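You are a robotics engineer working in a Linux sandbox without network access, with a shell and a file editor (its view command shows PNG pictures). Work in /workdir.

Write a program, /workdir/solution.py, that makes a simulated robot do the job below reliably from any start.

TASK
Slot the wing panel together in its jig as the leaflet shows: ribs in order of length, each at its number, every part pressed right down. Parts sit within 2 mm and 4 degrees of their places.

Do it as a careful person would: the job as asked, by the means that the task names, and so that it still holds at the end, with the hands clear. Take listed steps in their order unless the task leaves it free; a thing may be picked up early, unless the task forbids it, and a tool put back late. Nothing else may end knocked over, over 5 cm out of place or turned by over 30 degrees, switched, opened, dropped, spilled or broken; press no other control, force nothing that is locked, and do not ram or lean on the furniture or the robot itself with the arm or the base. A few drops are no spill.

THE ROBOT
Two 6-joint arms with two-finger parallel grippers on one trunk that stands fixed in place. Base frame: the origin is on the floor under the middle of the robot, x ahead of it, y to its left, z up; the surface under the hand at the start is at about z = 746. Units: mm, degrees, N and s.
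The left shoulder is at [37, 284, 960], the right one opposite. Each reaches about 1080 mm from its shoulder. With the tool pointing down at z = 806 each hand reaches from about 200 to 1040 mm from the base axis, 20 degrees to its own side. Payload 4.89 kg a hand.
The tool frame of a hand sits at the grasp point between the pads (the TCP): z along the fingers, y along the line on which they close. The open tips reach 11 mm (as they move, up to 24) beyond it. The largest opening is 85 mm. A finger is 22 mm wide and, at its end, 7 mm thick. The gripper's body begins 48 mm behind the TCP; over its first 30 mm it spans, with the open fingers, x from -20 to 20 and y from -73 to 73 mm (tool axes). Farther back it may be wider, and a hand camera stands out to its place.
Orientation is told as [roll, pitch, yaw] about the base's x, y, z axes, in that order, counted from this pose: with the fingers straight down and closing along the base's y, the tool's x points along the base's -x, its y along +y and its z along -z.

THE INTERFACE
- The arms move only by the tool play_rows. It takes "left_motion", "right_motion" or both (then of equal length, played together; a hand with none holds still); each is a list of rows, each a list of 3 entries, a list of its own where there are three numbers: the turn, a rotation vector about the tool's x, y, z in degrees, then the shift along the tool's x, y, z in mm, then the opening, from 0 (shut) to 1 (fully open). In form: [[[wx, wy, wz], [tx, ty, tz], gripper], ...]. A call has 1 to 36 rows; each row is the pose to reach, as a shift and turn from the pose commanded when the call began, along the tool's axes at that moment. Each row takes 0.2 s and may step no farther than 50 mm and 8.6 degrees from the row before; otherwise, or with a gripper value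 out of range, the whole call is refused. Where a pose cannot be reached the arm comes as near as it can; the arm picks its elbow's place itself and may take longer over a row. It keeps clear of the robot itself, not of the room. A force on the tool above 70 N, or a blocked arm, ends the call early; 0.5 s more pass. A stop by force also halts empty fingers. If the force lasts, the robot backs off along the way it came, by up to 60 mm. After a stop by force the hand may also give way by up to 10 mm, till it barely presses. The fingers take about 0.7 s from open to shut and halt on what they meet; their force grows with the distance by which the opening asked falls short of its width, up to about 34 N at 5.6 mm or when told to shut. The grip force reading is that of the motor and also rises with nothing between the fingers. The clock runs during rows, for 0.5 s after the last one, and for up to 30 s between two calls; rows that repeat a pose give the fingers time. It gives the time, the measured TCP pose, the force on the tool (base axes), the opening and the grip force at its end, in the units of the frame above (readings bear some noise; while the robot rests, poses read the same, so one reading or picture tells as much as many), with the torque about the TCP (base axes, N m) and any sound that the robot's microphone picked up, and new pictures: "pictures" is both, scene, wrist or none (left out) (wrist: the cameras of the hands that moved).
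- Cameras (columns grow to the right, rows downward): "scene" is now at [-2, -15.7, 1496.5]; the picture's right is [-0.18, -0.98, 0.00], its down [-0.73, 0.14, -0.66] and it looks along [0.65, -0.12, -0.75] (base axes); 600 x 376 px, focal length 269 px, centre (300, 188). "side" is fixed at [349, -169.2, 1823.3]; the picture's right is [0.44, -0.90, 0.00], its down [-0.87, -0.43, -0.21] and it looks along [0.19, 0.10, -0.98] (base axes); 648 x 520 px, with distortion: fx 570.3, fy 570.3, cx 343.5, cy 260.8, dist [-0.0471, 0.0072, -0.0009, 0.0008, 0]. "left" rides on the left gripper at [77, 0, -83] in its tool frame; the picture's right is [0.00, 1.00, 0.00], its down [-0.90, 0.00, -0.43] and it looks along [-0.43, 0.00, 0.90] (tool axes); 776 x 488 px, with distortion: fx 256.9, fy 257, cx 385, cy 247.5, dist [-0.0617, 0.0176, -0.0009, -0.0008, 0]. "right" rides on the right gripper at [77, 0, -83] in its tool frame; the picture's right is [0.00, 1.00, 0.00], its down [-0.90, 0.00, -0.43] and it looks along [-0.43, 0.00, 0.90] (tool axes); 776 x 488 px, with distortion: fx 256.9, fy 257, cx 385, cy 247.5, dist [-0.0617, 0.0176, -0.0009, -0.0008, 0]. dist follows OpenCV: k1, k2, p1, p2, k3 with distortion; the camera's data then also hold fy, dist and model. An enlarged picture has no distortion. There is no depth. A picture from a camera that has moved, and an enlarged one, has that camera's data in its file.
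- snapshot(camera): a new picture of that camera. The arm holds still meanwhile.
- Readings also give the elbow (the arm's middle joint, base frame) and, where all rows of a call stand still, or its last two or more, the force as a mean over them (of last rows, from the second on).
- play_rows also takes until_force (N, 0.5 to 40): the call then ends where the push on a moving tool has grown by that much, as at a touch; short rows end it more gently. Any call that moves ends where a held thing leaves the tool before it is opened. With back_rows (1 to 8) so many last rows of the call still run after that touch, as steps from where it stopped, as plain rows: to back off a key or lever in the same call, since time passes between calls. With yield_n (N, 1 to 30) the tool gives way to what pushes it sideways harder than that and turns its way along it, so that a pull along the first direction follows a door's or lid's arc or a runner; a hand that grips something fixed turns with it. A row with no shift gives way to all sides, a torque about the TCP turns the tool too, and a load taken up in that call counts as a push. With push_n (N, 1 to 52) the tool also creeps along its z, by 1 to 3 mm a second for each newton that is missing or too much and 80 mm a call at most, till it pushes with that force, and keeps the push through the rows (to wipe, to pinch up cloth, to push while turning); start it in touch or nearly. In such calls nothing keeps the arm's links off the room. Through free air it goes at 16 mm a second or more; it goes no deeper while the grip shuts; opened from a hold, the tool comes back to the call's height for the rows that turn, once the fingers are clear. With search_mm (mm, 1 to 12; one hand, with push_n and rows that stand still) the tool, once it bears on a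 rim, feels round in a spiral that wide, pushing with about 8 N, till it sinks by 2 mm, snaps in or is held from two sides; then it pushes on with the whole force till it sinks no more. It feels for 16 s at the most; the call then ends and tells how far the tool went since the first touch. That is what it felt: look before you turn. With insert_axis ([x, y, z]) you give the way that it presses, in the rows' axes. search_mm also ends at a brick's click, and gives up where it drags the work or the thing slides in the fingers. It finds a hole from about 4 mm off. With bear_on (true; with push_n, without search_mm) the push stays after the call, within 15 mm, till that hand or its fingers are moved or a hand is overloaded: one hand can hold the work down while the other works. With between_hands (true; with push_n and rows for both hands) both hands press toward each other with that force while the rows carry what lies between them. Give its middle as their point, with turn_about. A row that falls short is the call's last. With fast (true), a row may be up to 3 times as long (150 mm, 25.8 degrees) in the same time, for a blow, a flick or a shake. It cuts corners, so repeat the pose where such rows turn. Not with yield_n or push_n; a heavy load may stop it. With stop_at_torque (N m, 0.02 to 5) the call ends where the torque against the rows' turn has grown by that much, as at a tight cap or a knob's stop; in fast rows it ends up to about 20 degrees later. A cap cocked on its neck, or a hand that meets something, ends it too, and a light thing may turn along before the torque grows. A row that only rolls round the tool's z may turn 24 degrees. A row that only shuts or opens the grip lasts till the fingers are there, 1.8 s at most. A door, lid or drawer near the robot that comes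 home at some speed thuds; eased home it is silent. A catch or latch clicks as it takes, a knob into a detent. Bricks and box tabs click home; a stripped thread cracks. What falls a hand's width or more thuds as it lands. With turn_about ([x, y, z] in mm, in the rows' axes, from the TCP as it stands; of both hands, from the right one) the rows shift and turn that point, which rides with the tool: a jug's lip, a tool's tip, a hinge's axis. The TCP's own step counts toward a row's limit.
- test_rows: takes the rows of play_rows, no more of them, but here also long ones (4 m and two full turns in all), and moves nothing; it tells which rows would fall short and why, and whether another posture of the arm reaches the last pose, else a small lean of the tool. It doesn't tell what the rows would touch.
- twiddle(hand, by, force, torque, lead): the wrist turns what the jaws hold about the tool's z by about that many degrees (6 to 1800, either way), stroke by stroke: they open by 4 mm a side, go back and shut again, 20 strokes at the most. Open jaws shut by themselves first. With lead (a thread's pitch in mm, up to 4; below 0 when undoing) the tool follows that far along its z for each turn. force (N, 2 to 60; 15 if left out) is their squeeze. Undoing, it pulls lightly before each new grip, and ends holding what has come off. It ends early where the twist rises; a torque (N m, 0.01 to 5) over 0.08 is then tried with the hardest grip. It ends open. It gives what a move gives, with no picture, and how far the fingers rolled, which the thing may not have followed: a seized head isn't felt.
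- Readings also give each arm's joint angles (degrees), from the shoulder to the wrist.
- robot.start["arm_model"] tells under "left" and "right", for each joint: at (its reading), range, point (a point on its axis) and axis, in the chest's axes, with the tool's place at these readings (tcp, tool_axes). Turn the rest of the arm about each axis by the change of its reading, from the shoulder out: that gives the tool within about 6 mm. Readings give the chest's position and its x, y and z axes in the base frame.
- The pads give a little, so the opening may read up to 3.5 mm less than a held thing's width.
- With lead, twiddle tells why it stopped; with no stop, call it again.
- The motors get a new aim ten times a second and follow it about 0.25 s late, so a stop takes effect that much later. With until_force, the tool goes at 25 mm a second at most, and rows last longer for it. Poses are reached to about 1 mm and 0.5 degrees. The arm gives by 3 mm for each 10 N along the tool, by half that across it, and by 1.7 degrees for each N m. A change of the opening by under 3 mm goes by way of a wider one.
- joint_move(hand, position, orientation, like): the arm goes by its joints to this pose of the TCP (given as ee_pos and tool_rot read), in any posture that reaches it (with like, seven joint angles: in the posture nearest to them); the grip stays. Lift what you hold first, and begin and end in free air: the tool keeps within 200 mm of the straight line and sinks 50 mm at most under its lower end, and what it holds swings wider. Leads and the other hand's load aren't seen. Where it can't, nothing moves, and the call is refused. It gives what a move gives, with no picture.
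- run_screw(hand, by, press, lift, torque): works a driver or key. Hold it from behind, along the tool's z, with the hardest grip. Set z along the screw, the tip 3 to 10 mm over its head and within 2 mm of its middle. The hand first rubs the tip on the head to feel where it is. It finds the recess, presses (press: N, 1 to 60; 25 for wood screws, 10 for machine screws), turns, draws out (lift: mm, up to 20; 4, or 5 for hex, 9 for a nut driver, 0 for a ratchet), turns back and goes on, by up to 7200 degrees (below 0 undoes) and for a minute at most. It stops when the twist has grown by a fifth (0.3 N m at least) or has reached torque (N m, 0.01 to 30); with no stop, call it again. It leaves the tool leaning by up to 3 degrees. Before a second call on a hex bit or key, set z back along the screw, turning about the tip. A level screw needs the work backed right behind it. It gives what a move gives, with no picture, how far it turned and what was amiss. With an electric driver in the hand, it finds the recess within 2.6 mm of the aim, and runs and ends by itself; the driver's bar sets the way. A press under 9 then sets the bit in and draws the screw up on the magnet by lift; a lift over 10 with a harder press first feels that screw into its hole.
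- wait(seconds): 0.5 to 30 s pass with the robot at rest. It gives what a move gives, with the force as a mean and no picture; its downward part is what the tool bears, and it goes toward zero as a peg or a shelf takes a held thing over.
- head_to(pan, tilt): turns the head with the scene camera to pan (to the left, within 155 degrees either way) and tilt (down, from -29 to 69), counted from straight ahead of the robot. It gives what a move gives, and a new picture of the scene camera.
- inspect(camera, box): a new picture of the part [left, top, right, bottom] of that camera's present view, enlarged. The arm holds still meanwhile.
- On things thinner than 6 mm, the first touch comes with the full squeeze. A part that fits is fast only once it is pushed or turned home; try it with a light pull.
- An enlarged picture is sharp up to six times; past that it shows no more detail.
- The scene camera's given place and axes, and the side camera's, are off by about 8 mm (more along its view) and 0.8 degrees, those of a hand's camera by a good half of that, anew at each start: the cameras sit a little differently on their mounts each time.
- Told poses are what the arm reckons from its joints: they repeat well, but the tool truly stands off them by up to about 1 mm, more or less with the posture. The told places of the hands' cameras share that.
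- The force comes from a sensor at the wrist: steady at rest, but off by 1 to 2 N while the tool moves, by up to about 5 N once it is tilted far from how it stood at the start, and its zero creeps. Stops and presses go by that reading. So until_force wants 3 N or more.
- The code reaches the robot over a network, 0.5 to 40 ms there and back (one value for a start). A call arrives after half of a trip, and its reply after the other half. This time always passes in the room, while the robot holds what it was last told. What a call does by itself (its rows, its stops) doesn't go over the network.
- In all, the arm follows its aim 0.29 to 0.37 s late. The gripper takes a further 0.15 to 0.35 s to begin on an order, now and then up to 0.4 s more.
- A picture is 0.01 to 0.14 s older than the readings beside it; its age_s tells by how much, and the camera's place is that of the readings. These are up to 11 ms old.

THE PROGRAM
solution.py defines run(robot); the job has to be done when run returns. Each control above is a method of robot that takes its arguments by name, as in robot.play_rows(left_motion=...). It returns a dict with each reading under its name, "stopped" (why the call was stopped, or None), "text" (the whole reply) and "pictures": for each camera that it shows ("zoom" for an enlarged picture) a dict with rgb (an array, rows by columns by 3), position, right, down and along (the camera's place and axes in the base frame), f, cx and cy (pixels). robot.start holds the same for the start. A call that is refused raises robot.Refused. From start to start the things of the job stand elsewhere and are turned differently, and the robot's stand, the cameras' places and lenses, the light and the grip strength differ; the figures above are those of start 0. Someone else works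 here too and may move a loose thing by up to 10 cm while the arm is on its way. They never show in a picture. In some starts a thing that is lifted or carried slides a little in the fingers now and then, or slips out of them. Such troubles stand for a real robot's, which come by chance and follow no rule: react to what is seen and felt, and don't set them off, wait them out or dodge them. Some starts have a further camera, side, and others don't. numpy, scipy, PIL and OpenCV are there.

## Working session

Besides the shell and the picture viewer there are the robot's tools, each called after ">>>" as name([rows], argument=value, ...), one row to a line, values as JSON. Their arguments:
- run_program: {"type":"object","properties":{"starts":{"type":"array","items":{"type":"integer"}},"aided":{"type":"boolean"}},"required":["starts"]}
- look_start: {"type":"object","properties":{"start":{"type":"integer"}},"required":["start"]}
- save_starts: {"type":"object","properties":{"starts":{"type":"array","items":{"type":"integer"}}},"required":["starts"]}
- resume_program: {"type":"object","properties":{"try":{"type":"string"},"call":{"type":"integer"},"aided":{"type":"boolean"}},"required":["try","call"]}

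Start 0 reads:
t: 0.0
left_ee_pos: [632.0, 189.1, 1039.5]
left_tool_rot: [0.0, -0.1, 0.0]
left_ft_force: [0.0, 0.0, 0.0]
left_wrist_torque: [0.0, 0.0, 0.0]
left_opening: 85.3
left_grasp_force: 0.0
left_joint angles: [9.5, 16.3, 0.0, 86.4, 102.8, 90.0, 9.5]
left_elbow: [176.9, 393.0, 1368.1]
right_ee_pos: [651.5, -408.5, 1044.5]
right_tool_rot: [0.0, 0.0, 0.0]
right_ft_force: [0.0, 0.0, 0.0]
right_wrist_torque: [0.0, 0.0, 0.0]
right_opening: 85.3
right_grasp_force: 0.0
right_joint angles: [-12.0, 12.8, 0.0, 90.1, 102.9, 90.0, -12.0]
right_elbow: [154.1, -433.1, 1373.8]
chest position: [-0.1, 0.2, 959.9]
chest axes: [[1.0, 0.0, 0.0], [0.0, 1.0, 0.0], [0.0, 0.0, 1.0]]
head pan, tilt: [-10.5, 48.3]
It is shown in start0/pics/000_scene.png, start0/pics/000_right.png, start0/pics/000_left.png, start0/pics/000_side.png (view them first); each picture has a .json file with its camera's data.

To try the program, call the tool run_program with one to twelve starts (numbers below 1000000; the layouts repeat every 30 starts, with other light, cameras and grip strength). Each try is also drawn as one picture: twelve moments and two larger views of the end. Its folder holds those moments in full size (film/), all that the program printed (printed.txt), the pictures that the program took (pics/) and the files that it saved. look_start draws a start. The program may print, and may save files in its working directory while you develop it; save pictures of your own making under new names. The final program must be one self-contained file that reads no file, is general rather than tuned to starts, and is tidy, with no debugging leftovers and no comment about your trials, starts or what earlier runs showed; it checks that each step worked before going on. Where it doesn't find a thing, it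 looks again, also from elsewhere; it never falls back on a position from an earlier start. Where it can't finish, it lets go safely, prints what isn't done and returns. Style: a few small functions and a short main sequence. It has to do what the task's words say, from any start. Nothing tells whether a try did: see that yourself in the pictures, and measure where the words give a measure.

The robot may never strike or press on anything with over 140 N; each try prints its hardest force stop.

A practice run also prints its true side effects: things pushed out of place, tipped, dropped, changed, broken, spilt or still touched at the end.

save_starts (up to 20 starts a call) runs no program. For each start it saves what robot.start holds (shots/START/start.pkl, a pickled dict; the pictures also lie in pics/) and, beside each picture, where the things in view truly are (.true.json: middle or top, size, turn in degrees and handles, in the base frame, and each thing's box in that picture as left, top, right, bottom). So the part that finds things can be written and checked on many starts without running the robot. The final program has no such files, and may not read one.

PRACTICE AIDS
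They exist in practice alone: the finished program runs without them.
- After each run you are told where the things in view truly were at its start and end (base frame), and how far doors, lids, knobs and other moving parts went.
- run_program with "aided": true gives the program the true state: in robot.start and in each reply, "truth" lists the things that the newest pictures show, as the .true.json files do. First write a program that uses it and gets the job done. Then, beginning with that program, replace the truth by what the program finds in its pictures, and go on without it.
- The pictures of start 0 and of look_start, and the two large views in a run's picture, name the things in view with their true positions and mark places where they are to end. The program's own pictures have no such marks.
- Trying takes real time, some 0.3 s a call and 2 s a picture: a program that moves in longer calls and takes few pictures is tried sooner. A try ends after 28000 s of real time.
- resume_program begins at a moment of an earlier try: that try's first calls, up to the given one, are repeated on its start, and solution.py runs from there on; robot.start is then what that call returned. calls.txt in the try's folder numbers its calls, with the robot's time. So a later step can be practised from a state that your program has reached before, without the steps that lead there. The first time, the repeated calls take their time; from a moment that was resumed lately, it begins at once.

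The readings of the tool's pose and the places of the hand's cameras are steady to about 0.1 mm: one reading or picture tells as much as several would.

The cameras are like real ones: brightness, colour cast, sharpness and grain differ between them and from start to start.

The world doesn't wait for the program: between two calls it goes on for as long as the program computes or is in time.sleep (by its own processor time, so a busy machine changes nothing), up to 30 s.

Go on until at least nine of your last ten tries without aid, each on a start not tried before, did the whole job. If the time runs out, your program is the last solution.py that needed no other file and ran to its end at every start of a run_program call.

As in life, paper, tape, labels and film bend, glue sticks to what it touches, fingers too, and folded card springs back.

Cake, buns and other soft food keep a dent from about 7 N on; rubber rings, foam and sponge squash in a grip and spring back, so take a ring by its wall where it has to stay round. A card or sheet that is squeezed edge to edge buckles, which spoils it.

```bash
cd /workdir; ls -laR . | head -50; for f in start0/pics/*.json; do echo $f; cat $f; echo; done; nproc; python3 --version
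```

```text
.:
total 16
drwxr-xr-x  4 agent agent 4096 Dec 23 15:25 .
drwxr-xr-x 22 root  root  4096 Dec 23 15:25 ..
drwxr-xr-x  2 agent agent 4096 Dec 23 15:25 pics
drwxr-xr-x  3 agent agent 4096 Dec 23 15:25 start0

./pics:
total 8
drwxr-xr-x 2 agent agent 4096 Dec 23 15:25 .
drwxr-xr-x 4 agent agent 4096 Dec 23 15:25 ..

./start0:
total 12
drwxr-xr-x 3 agent agent 4096 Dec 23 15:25 .
drwxr-xr-x 4 agent agent 4096 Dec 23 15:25 ..
drwxr-xr-x 2 agent agent 4096 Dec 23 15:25 pics

./start0/pics:
total 1852
drwxr-xr-x 2 agent agent   4096 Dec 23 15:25 .
drwxr-xr-x 3 agent agent   4096 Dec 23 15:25 ..
-rw-r--r-- 1 agent agent    272 Jan  1  1970 000_left.json
-rw-r--r-- 1 agent agent 561087 Jan  1  1970 000_left.png
-rw-r--r-- 1 agent agent    274 Jan  1  1970 000_right.json
-rw-r--r-- 1 agent agent 472650 Jan  1  1970 000_right.png
-rw-r--r-- 1 agent agent    196 Jan  1  1970 000_scene.json
-rw-r--r-- 1 agent agent 347967 Jan  1  1970 000_scene.png
-rw-r--r-- 1 agent agent    276 Jan  1  1970 000_side.json
-rw-r--r-- 1 agent agent 483635 Jan  1  1970 000_side.png
start0/pics/000_left.json
{"position": [554.9, 188.1, 1122.3], "right": [-0.0019, 1.0, 0.0013], "down": [0.9017, 0.0013, 0.4324], "along": [0.4324, 0.002, -0.9017], "f": 256.9, "cx": 385.0, "cy": 247.5, "fy": 257.0, "dist": [-0.0617, 0.0176, -0.0009, -0.0008, 0], "model": "radial", "age_s": 0.026}
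start0/pics/000_right.json
{"position": [574.3, -408.2, 1127.6], "right": [-0.0015, 1.0, 0.0012], "down": [0.9023, 0.0008, 0.4311], "along": [0.4311, 0.0018, -0.9023], "f": 256.9, "cx": 385.0, "cy": 247.5, "fy": 257.0, "dist": [-0.0617, 0.0176, -0.0009, -0.0008, 0], "model": "radial", "age_s": 0.048}
start0/pics/000_scene.json
{"position": [-2.0, -15.7, 1496.5], "right": [-0.1827, -0.9832, 0.0], "down": [-0.7345, 0.1365, -0.6647], "along": [0.6535, -0.1215, -0.7471], "f": 269.2, "cx": 300.0, "cy": 188.0, "age_s": 0.026}
start0/pics/000_side.json
{"position": [349.0, -169.2, 1823.3], "right": [0.4449, -0.8956, 0.0], "down": [-0.8747, -0.4345, -0.2149], "along": [0.1924, 0.0956, -0.9766], "f": 570.3, "cx": 343.5, "cy": 260.8, "fy": 570.3, "dist": [-0.0471, 0.0072, -0.0009, 0.0008, 0], "model": "radial", "age_s": 0.024}
2
Python 3.13.15
```

View /workdir/start0/pics/000_scene.png

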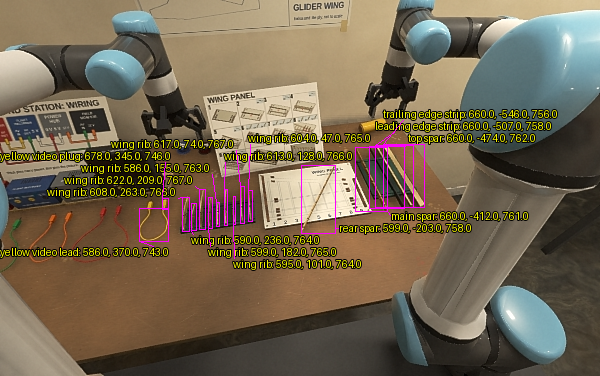

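View /workdir/start0/pics/000_right.png

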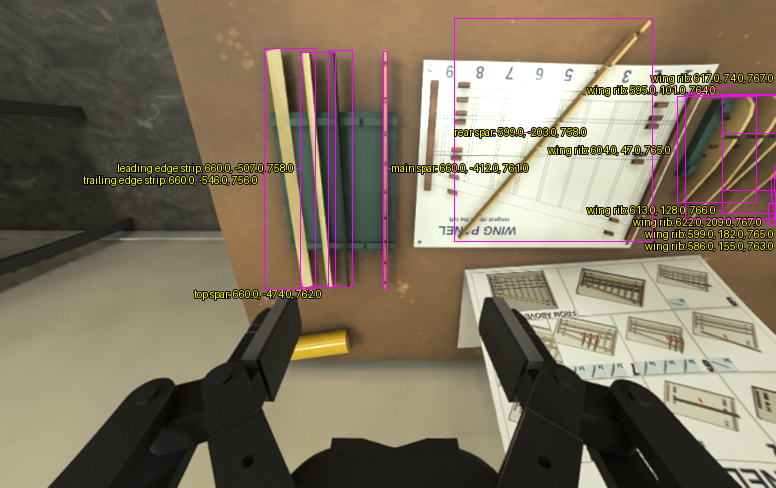

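View /workdir/start0/pics/000_left.png

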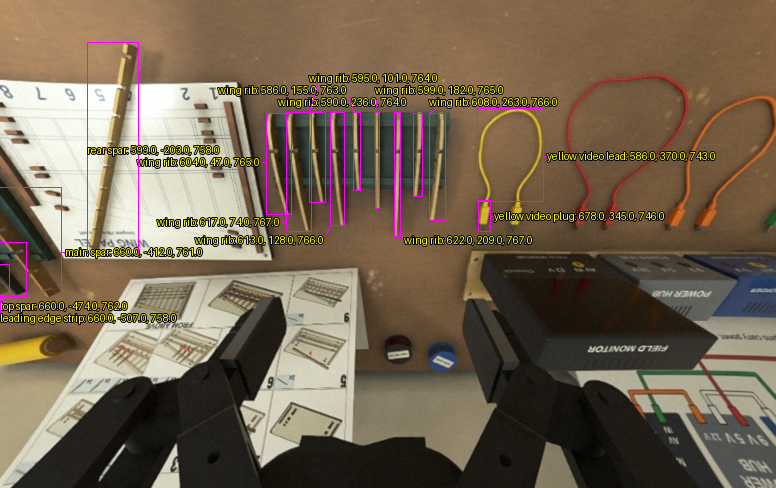

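View /workdir/start0/pics/000_side.png

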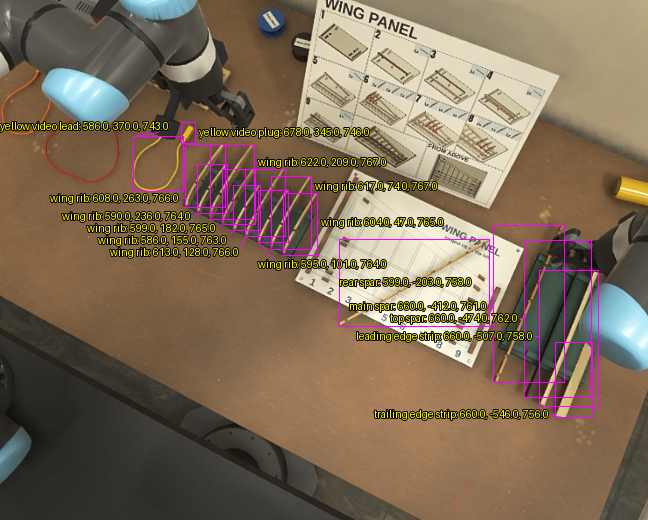

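>>> save_starts(starts=[0,1,2,3,4,5,6,7,8,9,10,11,12,13,14,15,16,17,18,19])

```text
shots/0: start.pkl, pics/000_scene.true.json, pics/000_right.true.json, pics/000_left.true.json, pics/000_side.true.json
shots/1: start.pkl, pics/000_scene.true.json, pics/000_right.true.json, pics/000_left.true.json, pics/000_side.true.json
shots/2: start.pkl, pics/000_scene.true.json, pics/000_right.true.json, pics/000_left.true.json, pics/000_side.true.json
shots/3: start.pkl, pics/000_scene.true.json, pics/000_right.true.json, pics/000_left.true.json, pics/000_side.true.json
shots/4: start.pkl, pics/000_scene.true.json, pics/000_right.true.json, pics/000_left.true.json, pics/000_side.true.json
shots/5: start.pkl, pics/000_scene.true.json, pics/000_right.true.json, pics/000_left.true.json, pics/000_side.true.json
shots/6: start.pkl, pics/000_scene.true.json, pics/000_right.true.json, pics/000_left.true.json, pics/000_side.true.json
shots/7: start.pkl, pics/000_scene.true.json, pics/000_right.true.json, pics/000_left.true.json, pics/000_side.true.json
shots/8: start.pkl, pics/000_scene.true.json, pics/000_right.true.json, pics/000_left.true.json, pics/000_side.true.json
shots/9: start.pkl, pics/000_scene.true.json, pics/000_right.true.json, pics/000_left.true.json, pics/000_side.true.json
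shots/10: start.pkl, pics/000_scene.true.json, pics/000_right.true.json, pics/000_left.true.json, pics/000_side.true.json
shots/11: start.pkl, pics/000_scene.true.json, pics/000_right.true.json, pics/000_left.true.json, pics/000_side.true.json
shots/12: start.pkl, pics/000_scene.true.json, pics/000_right.true.json, pics/000_left.true.json, pics/000_side.true.json
shots/13: start.pkl, pics/000_scene.true.json, pics/000_right.true.json, pics/000_left.true.json, pics/000_side.true.json
shots/14: start.pkl, pics/000_scene.true.json, pics/000_right.true.json, pics/000_left.true.json, pics/000_side.true.json
shots/15: start.pkl, pics/000_scene.true.json, pics/000_right.true.json, pics/000_left.true.json, pics/000_side.true.json
shots/16: start.pkl, pics/000_scene.true.json, pics/000_right.true.json, pics/000_left.true.json, pics/000_side.true.json
shots/17: start.pkl, pics/000_scene.true.json, pics/000_right.true.json, pics/000_left.true.json, pics/000_side.true.json
shots/18: start.pkl, pics/000_scene.true.json, pics/000_right.true.json, pics/000_left.true.json, pics/000_side.true.json
shots/19: start.pkl, pics/000_scene.true.json, pics/000_right.true.json, pics/000_left.true.json, pics/000_side.true.json
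```

```bash
cd /workdir; ls -R shots | head -40; cat shots/0/pics/*scene.true.json
```

```text
shots:
0
1
10
11
12
13
14
15
16
17
18
19
2
3
4
5
6
7
8
9

shots/0:
pics
start.pkl

shots/0/pics:
000_left.json
000_left.png
000_left.true.json
000_right.json
000_right.png
000_right.true.json
000_scene.json
000_scene.png
000_scene.true.json
000_side.json
000_side.png
000_side.true.json

{"time_s": 0.0, "things": [{"name": "wing rib", "centre": [608.0, 263.0, 766.0], "size": [4.0, 144.0, 27.0], "yaw": -90.0, "tilt": 0, "foot_top_z": [752.0, 779.0], "box": [182, 197, 189, 231]}, {"name": "wing rib", "centre": [590.0, 236.0, 764.0], "size": [4.0, 108.0, 23.0], "yaw": -90.0, "tilt": 0, "foot_top_z": [752.0, 775.0], "box": [191, 203, 196, 230]}, {"name": "wing rib", "centre": [622.0, 209.0, 767.0], "size": [4.0, 171.0, 30.0], "yaw": -90.0, "tilt": 0, "foot_top_z": [752.0, 782.0], "box": [199, 189, 205, 229]}, {"name": "wing rib", "centre": [599.0, 182.0, 765.0], "size": [4.0, 126.0, 25.0], "yaw": -90.0, "tilt": 0, "foot_top_z": [752.0, 777.0], "box": [208, 197, 212, 228]}, {"name": "wing rib", "centre": [586.0, 155.0, 763.0], "size": [4.0, 99.0, 22.0], "yaw": -90.0, "tilt": 0, "foot_top_z": [752.0, 774.0], "box": [216, 202, 219, 226]}, {"name": "wing rib", "centre": [613.0, 128.0, 766.0], "size": [4.0, 153.0, 28.0], "yaw": -90.0, "tilt": 0, "foot_top_z": [752.0, 780.0], "box": [224, 189, 227, 225]}, {"name": "wing rib", "centre": [595.0, 101.0, 764.0], "size": [4.0, 117.0, 24.0], "yaw": -90.0, "tilt": 0, "foot_top_z": [752.0, 776.0], "box": [233, 196, 235, 224]}, {"name": "wing rib", "centre": [617.0, 74.0, 767.0], "size": [4.0, 162.0, 29.0], "yaw": -90.0, "tilt": 0, "foot_top_z": [752.0, 781.0], "box": [240, 186, 244, 223]}, {"name": "wing rib", "centre": [604.0, 47.0, 765.0], "size":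 [4.0, 135.0, 26.0], "yaw": -90.0, "tilt": 0, "foot_top_z": [752.0, 778.0], "box": [248, 190, 252, 221]}, {"name": "main spar", "centre": [660.0, -412.0, 761.0], "size": [330.0, 4.0, 18.0], "yaw": 0.0, "tilt": 0, "foot_top_z": [752.0, 770.0], "box": [355, 147, 387, 211]}, {"name": "rear spar", "centre": [599.0, -203.0, 758.0], "size": [330.0, 4.0, 13.0], "yaw": -34.0, "tilt": 0, "foot_top_z": [752.0, 765.0], "box": [301, 165, 335, 233]}, {"name": "top spar", "centre": [660.0, -474.0, 762.0], "size": [330.0, 4.0, 20.0], "yaw": 0.0, "tilt": 0, "foot_top_z": [752.0, 772.0], "box": [369, 146, 404, 208]}, {"name": "leading edge strip", "centre": [660.0, -507.0, 758.0], "size": [330.0, 10.0, 12.0], "yaw": 0.0, "tilt": 0, "foot_top_z": [752.0, 764.0], "box": [375, 145, 413, 207]}, {"name": "trailing edge strip", "centre": [660.0, -546.0, 756.0], "size": [343.0, 16.0, 8.0], "yaw": 0.0, "tilt": 0, "foot_top_z": [752.0, 760.0], "box": [383, 144, 424, 207]}, {"name": "yellow video plug", "centre": [678.0, 345.0, 746.0], "size": [12.0, 12.0, 51.0], "yaw": -90.0, "tilt": 90, "foot_top_z": [740.0, 752.0], "box": [162, 198, 168, 209]}, {"name": "yellow video lead", "centre": [586.0, 370.0, 743.0], "corners": [[545.0, 338.0, 742.0], [655.0, 345.0, 746.0], [655.0, 395.0, 746.0], [540.0, 395.0, 742.0]], "top_z": 746.0, "box": [139, 208, 168, 241]}]}
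```

>>> save_starts(starts=[20,21,22,23,24,25,26,27,28,29])

```text
shots/20: start.pkl, pics/000_scene.true.json, pics/000_right.true.json, pics/000_left.true.json, pics/000_side.true.json
shots/21: start.pkl, pics/000_scene.true.json, pics/000_right.true.json, pics/000_left.true.json, pics/000_side.true.json
shots/22: start.pkl, pics/000_scene.true.json, pics/000_right.true.json, pics/000_left.true.json, pics/000_side.true.json
shots/23: start.pkl, pics/000_scene.true.json, pics/000_right.true.json, pics/000_left.true.json, pics/000_side.true.json
shots/24: start.pkl, pics/000_scene.true.json, pics/000_right.true.json, pics/000_left.true.json, pics/000_side.true.json
shots/25: start.pkl, pics/000_scene.true.json, pics/000_right.true.json, pics/000_left.true.json, pics/000_side.true.json
shots/26: start.pkl, pics/000_scene.true.json, pics/000_right.true.json, pics/000_left.true.json, pics/000_side.true.json
shots/27: start.pkl, pics/000_scene.true.json, pics/000_right.true.json, pics/000_left.true.json, pics/000_side.true.json
shots/28: start.pkl, pics/000_scene.true.json, pics/000_right.true.json, pics/000_left.true.json, pics/000_side.true.json
shots/29: start.pkl, pics/000_scene.true.json, pics/000_right.true.json, pics/000_left.true.json, pics/000_side.true.json
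```

```bash
cd /workdir; python3 -c "
import pickle, json
s=pickle.load(open('shots/0/start.pkl','rb'))
for k,v in s.items():
    if k=='pictures':
        for c,p in v.items(): print(c,{a:(b if a!='rgb' else b.shape) for a,b in p.items()})
    else: print(k,':',v)
"
python3 -c "
from PIL import Image
for n in ['scene','side']:
    ims=[]
    import os
    for i in range(20):
        f=f'shots/{i}/pics/000_{n}.png'
        ims.append(Image.open(f) if os.path.exists(f) else None)
    w,h=ims[0].size
    for k in range(0,20,9):
        M=Image.new('RGB',(w*3,h*3))
        for j,im in enumerate(ims[k:k+9]):
            if im: M.paste(im,((j%3)*w,(j//3)*h))
        M.save(f'pics/m_{n}_{k}.png')
"; pip list 2>/dev/null
```

```text
stopped : None
text : t: 0.0
left_ee_pos: [632.0, 189.1, 1039.5]
left_tool_rot: [0.0, -0.1, 0.0]
left_ft_force: [0.0, 0.0, 0.0]
left_wrist_torque: [0.0, 0.0, 0.0]
left_opening: 85.3
left_grasp_force: 0.0
left_joint angles: [9.5, 16.3, 0.0, 86.4, 102.8, 90.0, 9.5]
left_elbow: [176.9, 393.0, 1368.1]
right_ee_pos: [651.5, -408.5, 1044.5]
right_tool_rot: [0.0, 0.0, 0.0]
right_ft_force: [0.0, 0.0, 0.0]
right_wrist_torque: [0.0, 0.0, 0.0]
right_opening: 85.3
right_grasp_force: 0.0
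right_joint angles: [-12.0, 12.8, 0.0, 90.1, 102.9, 90.0, -12.0]
right_elbow: [154.1, -433.1, 1373.8]
chest position: [-0.1, 0.2, 959.9]
chest axes: [[1.0, 0.0, 0.0], [0.0, 1.0, 0.0], [0.0, 0.0, 1.0]]
head pan, tilt: [-10.5, 48.3]
t : 0.0
left_ee_pos : [632.0, 189.1, 1039.5]
left_tool_rot : [0.0, -0.1, 0.0]
left_ft_force : [0.0, 0.0, 0.0]
left_wrist_torque : [0.0, 0.0, 0.0]
left_opening : 85.3
left_grasp_force : 0.0
left_joint angles : [9.5, 16.3, 0.0, 86.4, 102.8, 90.0, 9.5]
left_elbow : [176.9, 393.0, 1368.1]
right_ee_pos : [651.5, -408.5, 1044.5]
right_tool_rot : [0.0, 0.0, 0.0]
right_ft_force : [0.0, 0.0, 0.0]
right_wrist_torque : [0.0, 0.0, 0.0]
right_opening : 85.3
right_grasp_force : 0.0
right_joint angles : [-12.0, 12.8, 0.0, 90.1, 102.9, 90.0, -12.0]
right_elbow : [154.1, -433.1, 1373.8]
chest position : [-0.1, 0.2, 959.9]
chest axes : [[1.0, 0.0, 0.0], [0.0, 1.0, 0.0], [0.0, 0.0, 1.0]]
head pan, tilt : [-10.5, 48.3]
scene {'position': array([  -2. ,  -15.7, 1496.5]), 'right': array([-0.1827, -0.9832,  0.    ]), 'down': array([-0.7345,  0.1365, -0.6647]), 'along': array([ 0.6535, -0.1215, -0.7471]), 'f': 269.2, 'cx': 300.0, 'cy': 188.0, 'age_s': 0.026, 'rgb': (376, 600, 3)}
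right {'position': array([ 574.3, -408.2, 1127.6]), 'right': array([-0.0015,  1.    ,  0.0012]), 'down': array([9.023e-01, 8.000e-04, 4.311e-01]), 'along': array([ 0.4311,  0.0018, -0.9023]), 'f': 256.9, 'cx': 385.0, 'cy': 247.5, 'fy': 257.0, 'dist': array([-0.0617,  0.0176, -0.0009, -0.0008,  0.    ]), 'model': 'radial', 'age_s': 0.048, 'rgb': (488, 776, 3)}
left {'position': array([ 554.9,  188.1, 1122.3]), 'right': array([-0.0019,  1.    ,  0.0013]), 'down': array([0.9017, 0.0013, 0.4324]), 'along': array([ 0.4324,  0.002 , -0.9017]), 'f': 256.9, 'cx': 385.0, 'cy': 247.5, 'fy': 257.0, 'dist': array([-0.0617,  0.0176, -0.0009, -0.0008,  0.    ]), 'model': 'radial', 'age_s': 0.026, 'rgb': (488, 776, 3)}
side {'position': array([ 349. , -169.2, 1823.3]), 'right': array([ 0.4449, -0.8956,  0.    ]), 'down': array([-0.8747, -0.4345, -0.2149]), 'along': array([ 0.1924,  0.0956, -0.9766]), 'f': 570.3, 'cx': 343.5, 'cy': 260.8, 'fy': 570.3, 'dist': array([-0.0471,  0.0072, -0.0009,  0.0008,  0.    ]), 'model': 'radial', 'age_s': 0.024, 'rgb': (520, 648, 3)}
arm_model : {'left': {'at': [9.47, 16.34, 0.0, 86.4, 102.81, 90.03, 9.48], 'range': [[-170.0, 170.0], [-95.0, 112.0], [0.0, 0.0], [2.0, 164.0], [-66.0, 273.0], [-170.0, 170.0], [-175.0, 175.0]], 'point': [[60.0, 420.0, 0.0], [37.3, 283.9, 0.0], [37.3, 283.9, 0.0], [176.8, 393.4, 407.8], [553.9, 330.5, 321.3], [533.0, 205.2, 321.3], [631.8, 188.8, 221.5]], 'axis': [[0.0, 0.0, -1.0], [0.1645, 0.9864, 0.0], [0.0, 0.0, 0.0], [0.1645, 0.9864, 0.0], [-0.1645, -0.9864, 0.0], [0.9864, -0.1645, 0.0011], [-0.0012, -0.0004, 1.0]], 'slides': [False, False, False, False, False, False, False], 'tcp': [632.0, 188.9, 79.4], 'tool_axes': [[-1.0, -0.0001, -0.0012], [-0.0001, 1.0, 0.0004], [0.0012, 0.0004, -1.0]]}, 'right': {'at': [-11.98, 12.83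, 0.0, 90.15, 102.94, 89.99, -11.99], 'range': [[-170.0, 170.0], [-95.0, 112.0], [0.0, 0.0], [2.0, 164.0], [-66.0, 273.0], [-170.0, 170.0], [-175.0, 175.0]], 'point': [[60.0, -420.0, 0.0], [88.7, -285.0, 0.0], [88.7, -285.0, 0.0], [153.8, -432.8, 414.4], [527.4, -512.1, 326.4], [553.8, -387.8, 326.4], [651.6, -408.6, 226.3]], 'axis': [[0.0, 0.0, 1.0], [0.2077, 0.9782, 0.0], [0.0, 0.0, 0.0], [0.2077, 0.9782, 0.0], [-0.2077, -0.9782, 0.0], [-0.9782, 0.2077, 0.0007], [-0.0006, 0.0003, -1.0]], 'slides': [False, False, False, False, False, False, False], 'tcp': [651.5, -408.5, 84.3], 'tool_axes': [[-1.0, 0.0, 0.0006], [0.0, 1.0, 0.0003], [-0.0006, 0.0003, -1.0]]}}
```

View /workdir/pics/m_scene_0.png

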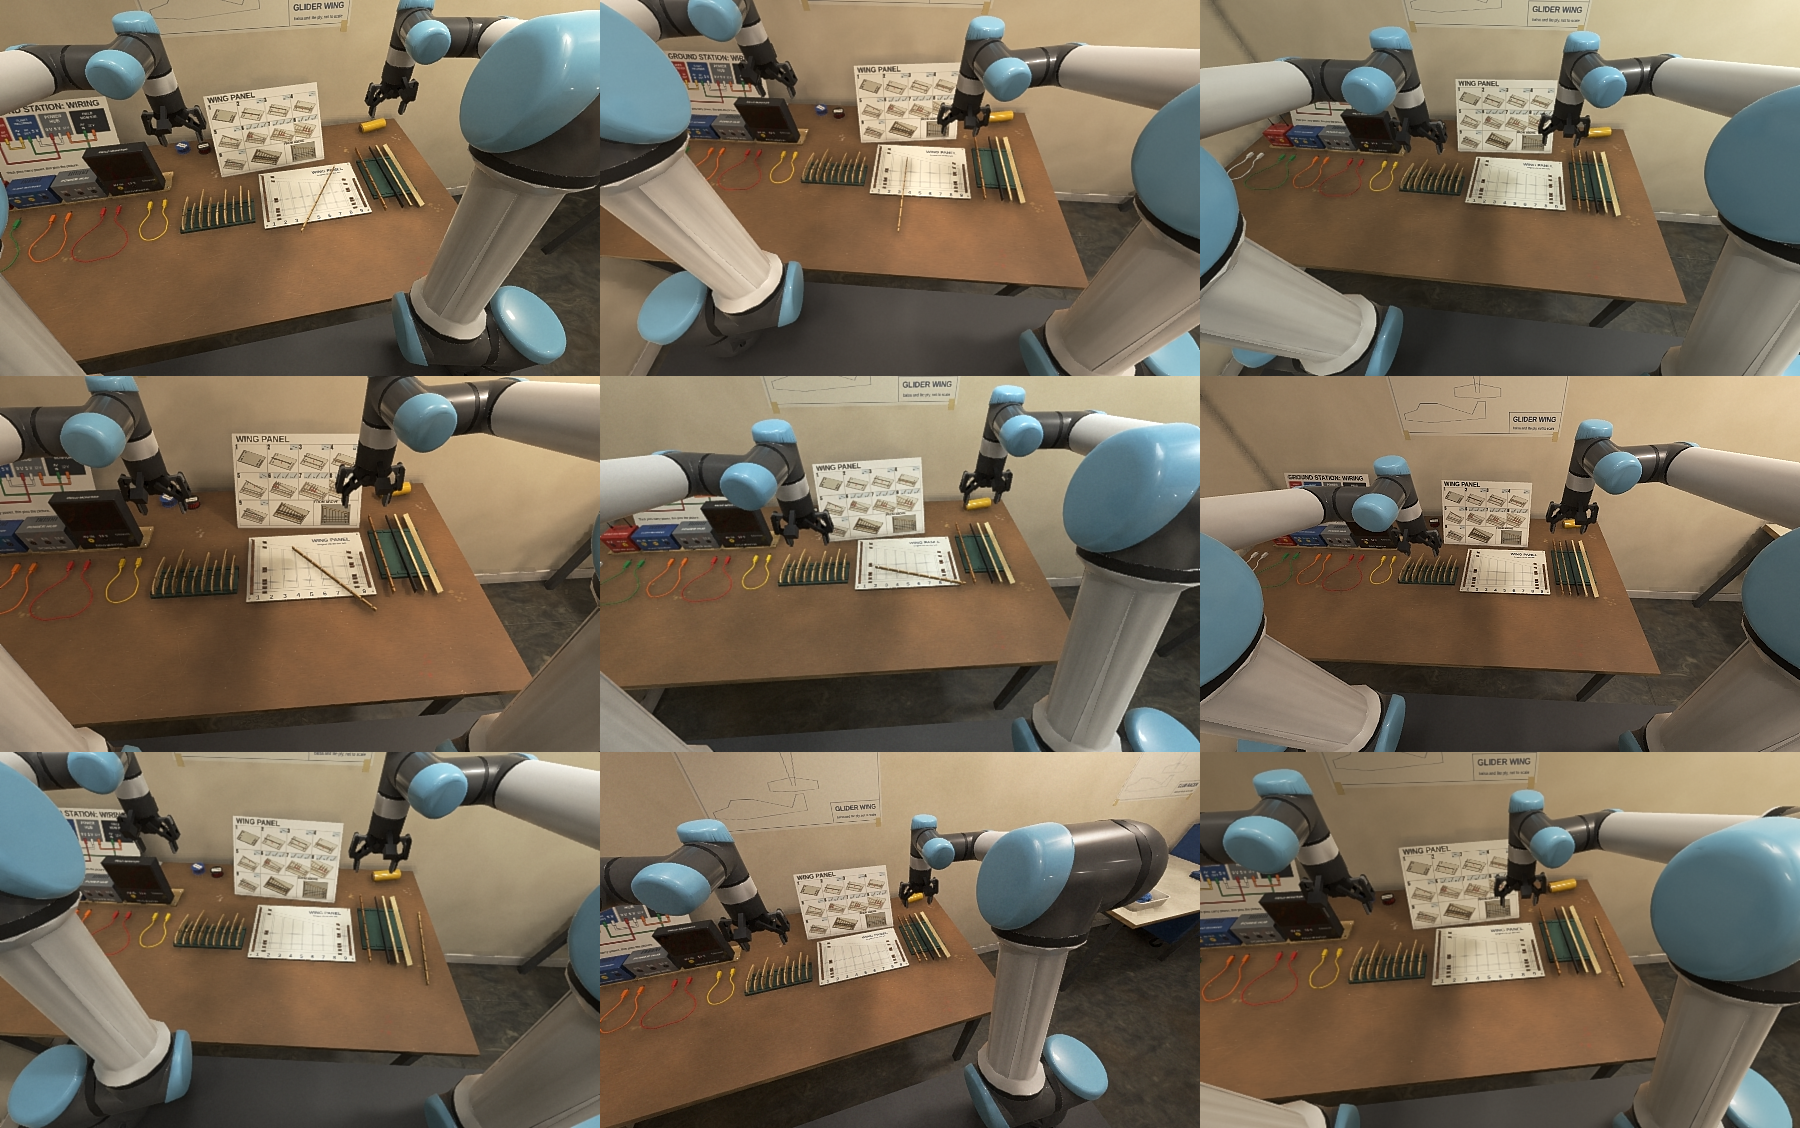

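```bash
cd /workdir; python3 -c "
import pickle, json,glob
for i in range(30):
    s=pickle.load(open(f'shots/{i}/start.pkl','rb'))
    T={}
    for f in glob.glob(f'shots/{i}/pics/*.true.json'):
        for t in json.load(open(f))['things']:
            T[(t['name'],tuple(t['centre']))]=t
    print('==',i,list(s['pictures']),s['left_ee_pos'],s['right_ee_pos'],s['head pan, tilt'],s['chest position'])
    ribs=sorted([t for t in T.values() if t['name']=='wing rib'],key=lambda t:-t['centre'][1])
    print('  ribs',[(int(t['centre'][0]),int(t['centre'][1]),int(t['size'][1])) for t in ribs], {t['yaw'] for t in ribs},{t['foot_top_z'][0] for t in ribs})
    print('  ',[(t['name'][:4],[int(x) for x in t['centre']],int(t['yaw']),t['tilt']) for t in T.values() if 'spar' in t['name'] or 'strip' in t['name']])
"
```

```text
== 0 ['scene', 'right', 'left', 'side'] [632.0, 189.1, 1039.5] [651.5, -408.5, 1044.5] [-10.5, 48.3] [-0.1, 0.2, 959.9]
  ribs [(608, 263, 144), (590, 236, 108), (622, 209, 171), (599, 182, 126), (586, 155, 99), (613, 128, 153), (595, 101, 117), (617, 74, 162), (604, 47, 135)] {-90.0} {752.0}
   [('main', [660, -412, 761], 0, 0), ('rear', [599, -203, 758], -34, 0), ('top ', [660, -474, 762], 0, 0), ('lead', [660, -507, 758], 0, 0), ('trai', [660, -546, 756], 0, 0)]
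== 1 ['scene', 'right', 'left', 'side'] [638.4, 424.7, 1059.7] [589.2, -135.1, 981.3] [4.2, 53.7] [0.1, 0.1, 960.1]
  ribs [(609, 413, 144), (591, 386, 108), (622, 359, 171), (600, 332, 126), (586, 305, 99), (613, 278, 153), (595, 251, 117), (618, 224, 162), (604, 197, 135)] {-90.0} {752.0}
   [('main', [660, -262, 761], 0, 0), ('rear', [514, 32, 758], -2, 0), ('top ', [660, -324, 762], 0, 0), ('lead', [660, -357, 758], 0, 0), ('trai', [660, -396, 756], 0, 0)]
== 2 ['scene', 'right', 'left', 'side'] [523.2, 287.9, 1024.5] [627.7, -108.5, 994.8] [7.0, 49.0] [-0.0, 0.0, 959.9]
  ribs [(659, 463, 144), (641, 436, 108), (672, 409, 171), (650, 382, 126), (636, 355, 99), (663, 328, 153), (645, 301, 117), (668, 274, 162), (654, 247, 135)] {-90.0} {752.0}
   [('main', [710, -212, 761], 0, 0), ('rear', [710, -243, 758], 0, 0), ('top ', [710, -274, 762], 0, 0), ('lead', [710, -307, 758], 0, 0), ('trai', [710, -346, 756], 0, 0)]
== 3 ['scene', 'right', 'left', 'side'] [618.2, 276.5, 994.7] [572.3, -202.0, 1026.8] [-4.4, 49.4] [-0.1, -0.2, 960.0]
  ribs [(609, 363, 144), (591, 336, 108), (622, 309, 171), (600, 282, 126), (586, 255, 99), (613, 228, 153), (595, 201, 117), (618, 174, 162), (604, 147, 135)] {-90.0} {752.0}
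   [('main', [660, -312, 761], 0, 0), ('rear', [568, -142, 758], 40, 0), ('top ', [660, -374, 762], 0, 0), ('lead', [660, -407, 758], 0, 0), ('trai', [660, -446, 756], 0, 0)]
== 4 ['scene', 'right', 'left', 'side'] [570.2, 198.6, 1005.2] [709.6, -308.2, 1022.7] [-3.9, 46.9] [0.1, 0.2, 960.0]
  ribs [(709, 363, 144), (691, 336, 108), (722, 309, 171), (700, 282, 126), (686, 255, 99), (713, 228, 153), (695, 201, 117), (718, 174, 162), (704, 147, 135)] {-90.0} {752.0}
   [('main', [760, -312, 761], 0, 0), ('rear', [646, -122, 758], -108, 0), ('top ', [760, -374, 762], 0, 0), ('lead', [760, -407, 758], 0, 0), ('trai', [760, -446, 756], 0, 0)]
== 5 ['scene', 'right', 'left', 'side'] [528.3, 293.2, 987.4] [586.7, -175.2, 1051.8] [1.9, 46.1] [-0.0, -0.2, 959.9]
  ribs [(659, 463, 144), (641, 436, 108), (672, 409, 171), (650, 382, 126), (636, 355, 99), (663, 328, 153), (645, 301, 117), (668, 274, 162), (654, 247, 135)] {-90.0} {752.0}
   [('main', [710, -212, 761], 0, 0), ('rear', [710, -243, 758], 0, 0), ('top ', [710, -274, 762], 0, 0), ('lead', [710, -307, 758], 0, 0), ('trai', [710, -346, 756], 0, 0)]
== 6 ['scene', 'right', 'left', 'side'] [648.2, 441.1, 1064.9] [586.0, -165.8, 1070.3] [2.7, 51.0] [-0.1, -0.1, 960.0]
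  ribs [(609, 463, 144), (591, 436, 108), (622, 409, 171), (600, 382, 126), (586, 355, 99), (613, 328, 153), (595, 301, 117), (618, 274, 162), (604, 247, 135)] {-90.0} {752.0}
   [('main', [660, -212, 761], 0, 0), ('rear', [588, -416, 746], 172, 0), ('top ', [660, -274, 762], 0, 0), ('lead', [660, -307, 758], 0, 0), ('trai', [660, -346, 756], 0, 0)]
== 7 ['scene', 'right', 'left', 'side'] [531.9, 177.7, 1066.1] [681.8, -317.3, 1003.9] [-16.4, 43.4] [-0.1, 0.2, 959.9]
  ribs [(709, 363, 144), (691, 336, 108), (722, 309, 171), (700, 282, 126), (686, 255, 99), (713, 228, 153), (695, 201, 117), (718, 174, 162), (704, 147, 135)] {-90.0} {752.0}
   [('main', [760, -312, 761], 0, 0), ('rear', [760, -343, 758], 0, 0), ('top ', [760, -374, 762], 0, 0), ('lead', [760, -407, 758], 0, 0), ('trai', [760, -446, 756], 0, 0)]
== 8 ['scene', 'right', 'left', 'side'] [533.2, 305.7, 1054.9] [608.6, -130.9, 983.5] [-5.7, 47.7] [-0.2, -0.0, 960.1]
  ribs [(609, 413, 144), (591, 386, 108), (622, 359, 171), (600, 332, 126), (586, 305, 99), (613, 278, 153), (595, 251, 117), (618, 224, 162), (604, 197, 135)] {-90.0} {752.0}
   [('main', [660, -262, 761], 0, 0), ('rear', [601, -470, 746], 177, 0), ('top ', [660, -324, 762], 0, 0), ('lead', [660, -357, 758], 0, 0), ('trai', [660, -396, 756], 0, 0)]
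== 9 ['scene', 'right', 'left', 'side'] [525.1, 196.7, 1064.6] [532.1, -176.8, 1012.2] [-5.4, 36.2] [0.2, -0.2, 960.1]
  ribs [(659, 363, 144), (641, 336, 108), (672, 309, 171), (650, 282, 126), (636, 255, 99), (663, 228, 153), (645, 201, 117), (668, 174, 162), (654, 147, 135)] {-90.0} {752.0}
   [('main', [710, -312, 761], 0, 0), ('rear', [710, -343, 758], 0, 0), ('top ', [710, -374, 762], 0, 0), ('lead', [710, -407, 758], 0, 0), ('trai', [710, -446, 756], 0, 0)]
== 10 ['scene', 'right', 'left', 'side'] [623.7, 261.8, 1062.3] [641.9, -149.8, 1062.2] [0.5, 50.9] [-0.0, 0.1, 959.9]
  ribs [(609, 413, 144), (591, 386, 108), (622, 359, 171), (600, 332, 126), (586, 305, 99), (613, 278, 153), (595, 251, 117), (618, 224, 162), (604, 197, 135)] {-90.0} {752.0}
   [('main', [660, -262, 761], 0, 0), ('rear', [593, -50, 758], 12, 0), ('top ', [640, -324, 762], 0, 0), ('lead', [660, -357, 758], 0, 0), ('trai', [660, -396, 756], 0, 0)]
== 11 ['scene', 'right', 'left', 'side'] [523.6, 201.2, 1010.0] [641.8, -200.9, 1062.1] [-8.1, 50.1] [-0.0, 0.0, 960.0]
  ribs [(609, 363, 144), (591, 336, 108), (622, 309, 171), (600, 282, 126), (586, 255, 99), (613, 228, 153), (595, 201, 117), (618, 174, 162), (604, 147, 135)] {-90.0} {752.0}
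   [('main', [660, -312, 761], 0, 0), ('rear', [552, -151, 758], -22, 0), ('top ', [660, -374, 762], 0, 0), ('lead', [660, -407, 758], 0, 0), ('trai', [660, -446, 756], 0, 0)]
== 12 ['scene', 'right', 'left', 'side'] [510.8, 323.1, 1029.0] [636.2, -157.7, 1033.0] [-0.3, 45.6] [0.0, -0.0, 960.2]
  ribs [(709, 413, 144), (691, 386, 108), (722, 359, 171), (700, 332, 126), (686, 305, 99), (713, 278, 153), (695, 251, 117), (718, 224, 162), (704, 197, 135)] {-90.0} {752.0}
   [('main', [760, -262, 761], 0, 0), ('rear', [760, -293, 758], 0, 0), ('top ', [760, -324, 762], 0, 0), ('lead', [760, -357, 758], 0, 0), ('trai', [760, -396, 756], 0, 0)]
== 13 ['scene', 'right', 'left', 'side'] [546.6, 123.7, 1086.6] [531.4, -377.4, 996.1] [-10.5, 46.6] [0.1, -0.0, 960.0]
  ribs [(658, 263, 144), (640, 236, 108), (672, 209, 171), (649, 182, 126), (636, 155, 99), (663, 128, 153), (645, 101, 117), (667, 74, 162), (654, 47, 135)] {-90.0} {752.0}
   [('main', [710, -412, 761], 0, 0), ('rear', [683, -165, 758], -32, 0), ('top ', [710, -474, 762], 0, 0), ('lead', [710, -507, 758], 0, 0), ('trai', [710, -546, 756], 0, 0)]
== 14 ['scene', 'right', 'left', 'side'] [619.0, 211.3, 1023.1] [617.7, -299.0, 1044.6] [-14.2, 43.6] [0.0, 0.1, 959.9]
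  ribs [(709, 263, 144), (691, 236, 108), (722, 209, 171), (700, 182, 126), (686, 155, 99), (713, 128, 153), (695, 101, 117), (717, 74, 162), (704, 47, 135)] {-90.0} {752.0}
   [('main', [760, -412, 761], 0, 0), ('rear', [663, -207, 758], 164, 0), ('top ', [760, -474, 762], 0, 0), ('lead', [760, -507, 758], 0, 0), ('trai', [760, -546, 756], 0, 0)]
== 15 ['scene', 'right', 'left', 'side'] [621.8, 222.3, 1043.6] [686.6, -276.0, 1010.9] [-8.0, 49.6] [-0.1, -0.0, 960.1]
  ribs [(609, 363, 144), (591, 336, 108), (622, 309, 171), (600, 282, 126), (586, 255, 99), (613, 228, 153), (595, 201, 117), (618, 174, 162), (604, 147, 135)] {-90.0} {752.0}
   [('main', [660, -312, 761], 0, 0), ('rear', [572, -101, 758], -135, 0), ('top ', [660, -374, 762], 0, 0), ('lead', [729, -507, 746], -176, 0), ('trai', [660, -446, 756], 0, 0)]
== 16 ['scene', 'right', 'left', 'side'] [574.6, 362.8, 1033.4] [542.4, -141.3, 988.9] [4.9, 48.7] [0.0, 0.0, 959.9]
  ribs [(609, 463, 144), (591, 436, 108), (622, 409, 171), (600, 382, 126), (586, 355, 99), (613, 328, 153), (595, 301, 117), (618, 274, 162), (604, 247, 135)] {-90.0} {752.0}
   [('main', [660, -212, 761], 0, 0), ('rear', [707, -177, 746], -1, 0), ('top ', [660, -274, 762], 0, 0), ('lead', [660, -307, 758], 0, 0), ('trai', [660, -346, 756], 0, 0)]
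== 17 ['scene', 'right', 'left', 'side'] [687.7, 270.8, 1021.0] [534.0, -171.1, 998.3] [-4.3, 50.9] [0.1, -0.0, 960.0]
  ribs [(609, 363, 144), (591, 336, 108), (622, 309, 171), (600, 282, 126), (586, 255, 99), (613, 228, 153), (595, 201, 117), (618, 174, 162), (604, 147, 135)] {-90.0} {752.0}
   [('main', [660, -312, 761], 0, 0), ('rear', [576, -2, 758], -9, 0), ('top ', [660, -374, 762], 0, 0), ('lead', [660, -407, 758], 0, 0), ('trai', [660, -446, 756], 0, 0)]
== 18 ['scene', 'right', 'left', 'side'] [668.5, 276.6, 1029.7] [672.5, -348.8, 1001.6] [-5.4, 47.9] [-0.1, -0.0, 959.8]
  ribs [(608, 363, 144), (590, 336, 108), (622, 309, 171), (599, 282, 126), (586, 255, 99), (613, 228, 153), (595, 201, 117), (617, 174, 162), (604, 147, 135)] {-90.0} {752.0}
   [('main', [660, -312, 761], 0, 0), ('rear', [643, -91, 758], -31, 0), ('top ', [660, -374, 762], 0, 0), ('lead', [660, -407, 758], 0, 0), ('trai', [660, -446, 756], 0, 0)]
== 19 ['scene', 'right', 'left', 'side'] [700.5, 342.3, 1039.6] [514.6, -221.5, 1088.5] [1.7, 48.1] [-0.0, 0.0, 959.9]
  ribs [(659, 413, 144), (641, 386, 108), (672, 359, 171), (650, 332, 126), (636, 305, 99), (663, 278, 153), (645, 251, 117), (668, 224, 162), (654, 197, 135)] {-90.0} {752.0}
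   [('main', [710, -262, 761], 0, 0), ('rear', [685, -103, 758], -171, 0), ('top ', [710, -324, 762], 0, 0), ('lead', [796, -465, 746], -172, 0), ('trai', [710, -396, 756], 0, 0)]
== 20 ['scene', 'right', 'left', 'side'] [589.4, 287.1, 1009.9] [681.8, -264.0, 1040.0] [-5.3, 48.3] [0.1, 0.0, 960.0]
  ribs [(609, 363, 144), (591, 336, 108), (622, 309, 171), (600, 282, 126), (586, 255, 99), (613, 228, 153), (595, 201, 117), (618, 174, 162), (604, 147, 135)] {-90.0} {752.0}
   [('main', [660, -312, 761], 0, 0), ('rear', [625, -131, 758], 28, 0), ('top ', [660, -374, 762], 0, 0), ('lead', [660, -407, 758], 0, 0), ('trai', [660, -446, 756], 0, 0)]
== 21 ['scene', 'right', 'left', 'side'] [671.4, 358.7, 991.9] [501.2, -251.3, 1069.4] [-4.6, 49.6] [0.0, 0.2, 960.0]
  ribs [(659, 313, 144), (641, 286, 108), (672, 259, 171), (650, 232, 126), (636, 205, 99), (663, 178, 153), (645, 151, 117), (667, 124, 162), (654, 97, 135)] {-90.0} {752.0}
   [('main', [710, -362, 761], 0, 0), ('rear', [710, -393, 758], 0, 0), ('top ', [710, -424, 762], 0, 0), ('lead', [611, -206, 758], 174, 0), ('trai', [710, -496, 756], 0, 0)]
== 22 ['scene', 'right', 'left', 'side'] [546.1, 233.1, 1053.8] [539.2, -152.7, 1017.1] [3.8, 50.8] [-0.0, -0.1, 959.9]
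  ribs [(609, 413, 144), (591, 386, 108), (622, 359, 171), (600, 332, 126), (586, 305, 99), (613, 278, 153), (595, 251, 117), (618, 224, 162), (604, 197, 135)] {-90.0} {752.0}
   [('main', [660, -262, 761], 0, 0), ('rear', [598, -50, 758], 51, 0), ('top ', [670, -324, 762], 0, 0), ('lead', [660, -357, 758], 0, 0), ('trai', [660, -396, 756], 0, 0)]
== 23 ['scene', 'right', 'left', 'side'] [575.1, 408.3, 1026.2] [553.9, -85.6, 1050.0] [-1.8, 47.3] [0.1, 0.1, 959.9]
  ribs [(659, 463, 144), (641, 436, 108), (672, 409, 171), (650, 382, 126), (636, 355, 99), (683, 328, 153), (645, 301, 117), (668, 274, 162), (654, 247, 135)] {-91.0, -90.0} {752.0}
   [('main', [710, -212, 761], 0, 0), ('rear', [710, -243, 758], 0, 0), ('top ', [710, -274, 762], 0, 0), ('lead', [710, -307, 758], 0, 0), ('trai', [710, -346, 756], 0, 0)]
== 24 ['scene', 'right', 'left', 'side'] [524.2, 198.5, 1080.9] [708.5, -224.9, 987.5] [0.1, 51.3] [0.0, -0.1, 959.9]
  ribs [(609, 363, 144), (591, 336, 108), (622, 309, 171), (600, 282, 126), (586, 255, 99), (613, 228, 153), (595, 201, 117), (618, 174, 162), (604, 147, 135)] {-90.0} {752.0}
   [('main', [660, -312, 761], 0, 0), ('rear', [578, -30, 758], -36, 0), ('top ', [660, -374, 762], 0, 0), ('lead', [660, -407, 758], 0, 0), ('trai', [660, -446, 756], 0, 0)]
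== 25 ['scene', 'right', 'left', 'side'] [562.0, 427.1, 1012.4] [630.8, -124.8, 1058.2] [3.0, 50.3] [-0.0, -0.1, 959.9]
  ribs [(659, 463, 144), (641, 436, 108), (672, 409, 171), (650, 382, 126), (636, 355, 99), (663, 328, 153), (645, 301, 117), (668, 274, 162), (654, 247, 135)] {-90.0} {752.0}
   [('main', [710, -212, 761], 0, 0), ('rear', [710, -243, 758], 0, 0), ('top ', [710, -274, 762], 0, 0), ('lead', [583, 23, 758], -13, 0), ('trai', [710, -346, 756], 0, 0)]
== 26 ['scene', 'right', 'left', 'side'] [676.1, 378.5, 1028.8] [526.7, -190.7, 1031.3] [-2.5, 47.6] [-0.1, 0.1, 960.1]
  ribs [(659, 413, 144), (641, 386, 108), (672, 359, 171), (650, 332, 126), (636, 305, 99), (663, 278, 153), (645, 251, 117), (668, 224, 162), (654, 197, 135)] {-90.0} {752.0}
   [('main', [710, -262, 761], 0, 0), ('rear', [677, -186, 758], -3, 0), ('top ', [710, -324, 762], 0, 0), ('lead', [772, -471, 746], -5, 0), ('trai', [710, -396, 756], 0, 0)]
== 27 ['scene', 'right', 'left', 'side'] [626.3, 335.3, 1067.3] [572.5, -169.8, 1003.1] [-4.4, 49.4] [0.0, 0.1, 960.1]
  ribs [(609, 413, 144), (591, 386, 108), (622, 359, 171), (600, 332, 126), (586, 305, 99), (613, 278, 153), (595, 251, 117), (618, 224, 162), (604, 197, 135)] {-90.0} {752.0}
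   [('main', [660, -262, 761], 0, 0), ('rear', [589, -78, 758], 155, 0), ('top ', [655, -235, 750], 0, 0), ('lead', [718, -481, 746], 10, 0), ('trai', [660, -396, 756], 0, 0)]
== 28 ['scene', 'right', 'left', 'side'] [649.2, 290.8, 993.9] [659.6, -247.9, 1064.6] [-8.3, 48.1] [0.1, -0.1, 959.8]
  ribs [(659, 363, 144), (641, 336, 108), (672, 309, 171), (650, 282, 126), (636, 255, 99), (663, 228, 153), (645, 201, 117), (668, 174, 162), (654, 147, 135)] {-90.0} {752.0}
   [('main', [710, -312, 761], 0, 0), ('rear', [703, -90, 758], 33, 0), ('top ', [710, -374, 762], 0, 0), ('lead', [710, -407, 758], 0, 0), ('trai', [710, -446, 756], 0, 0)]
== 29 ['scene', 'right', 'left', 'side'] [566.5, 231.8, 994.6] [709.5, -221.8, 989.9] [1.1, 46.4] [0.1, -0.1, 960.1]
  ribs [(709, 363, 144), (691, 336, 108), (722, 309, 171), (700, 282, 126), (686, 255, 99), (713, 228, 153), (695, 201, 117), (718, 174, 162), (704, 147, 135)] {-90.0} {752.0}
   [('main', [760, -312, 761], 0, 0), ('rear', [708, -88, 758], 137, 0), ('top ', [760, -374, 762], 0, 0), ('lead', [760, -407, 758], 0, 0), ('trai', [760, -446, 756], 0, 0)]
```

```bash
cd /workdir; cat > solution.py <<'EOF'
import numpy as np, pickle
from scipy.spatial.transform import Rotation as Rot
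from PIL import Image
R0=np.diag([-1.,1,-1])
def rot(rpy): return Rot.from_euler('xyz',rpy,degrees=True).as_matrix()@R0
class Arm:
    def __init__(s,robot,side):
        s.robot=robot;s.side=side
        s.p=np.array(robot.start[side+'_ee_pos']);s.R=rot(robot.start[side+'_tool_rot']);s.g=1.
    def move(s,p,R=None,g=None,step=40,**kw):
        R=s.R if R is None else R; g=s.g if g is None else g
        p=np.array(p,float)
        w=Rot.from_matrix(s.R.T@R).as_rotvec(degrees=True); t=s.R.T@(p-s.p)
        n=int(max(1,np.ceil(np.linalg.norm(t)/step),np.ceil(np.linalg.norm(w)/8)))
        rows=[[list(w*k/n),list(t*k/n),g] for k in range(1,n+1)]
        rows.append(rows[-1])
        r=s.robot.play_rows(**{s.side+'_motion':rows},**kw)
        s.p,s.R,s.g=p,R,g
        print(r['text'])
        return r
def run(robot):
    L=Arm(robot,'left');Rr=Arm(robot,'right')
    P={}
    def snap(n,cam,box=None):
        r=robot.snapshot(camera=cam) if box is None else robot.inspect(camera=cam,box=box)
        p=list(r['pictures'].values())[0]
        P[n]=p; Image.fromarray(p['rgb']).save(n+'.png')
    snap('leaf_scene','scene',[250,70,370,160])
    snap('leaf_side','side',[290,0,580,220])
    L.move([520,400,1030])
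    # jig centre about (700,0)
    Rr.move([620,0,1000],rot([0,-35,0]))
    snap('leaf_r','right')
    Rr.move([700,0,950],rot([0,25,0]))
    snap('jig_r','right')
    Rr.move([700,0,880],rot([0,0,0]))
    snap('jig_r2','right')
    Rr.move([700,-100,830],rot([0,0,0]))
    snap('jig_r3','right')
    Rr.move([700,120,830],rot([0,0,0]))
    snap('jig_r4','right')
    Rr.move([700,-280,900],rot([0,0,0]))
    snap('rack_r','right')
    Rr.move([700,-280,900],rot([0,0,90]))
    snap('rack_r2','right')
    Rr.move([700,-200,840],rot([0,0,90]))
    snap('rack_r3','right')
    L.move([650,350,880])
    snap('ribs_l','left')
    L.move([650,280,850],rot([0,0,90]))
    snap('ribs_l2','left')
    pickle.dump(P,open('P.pkl','wb'))
EOF
```

```text
(no output)
```

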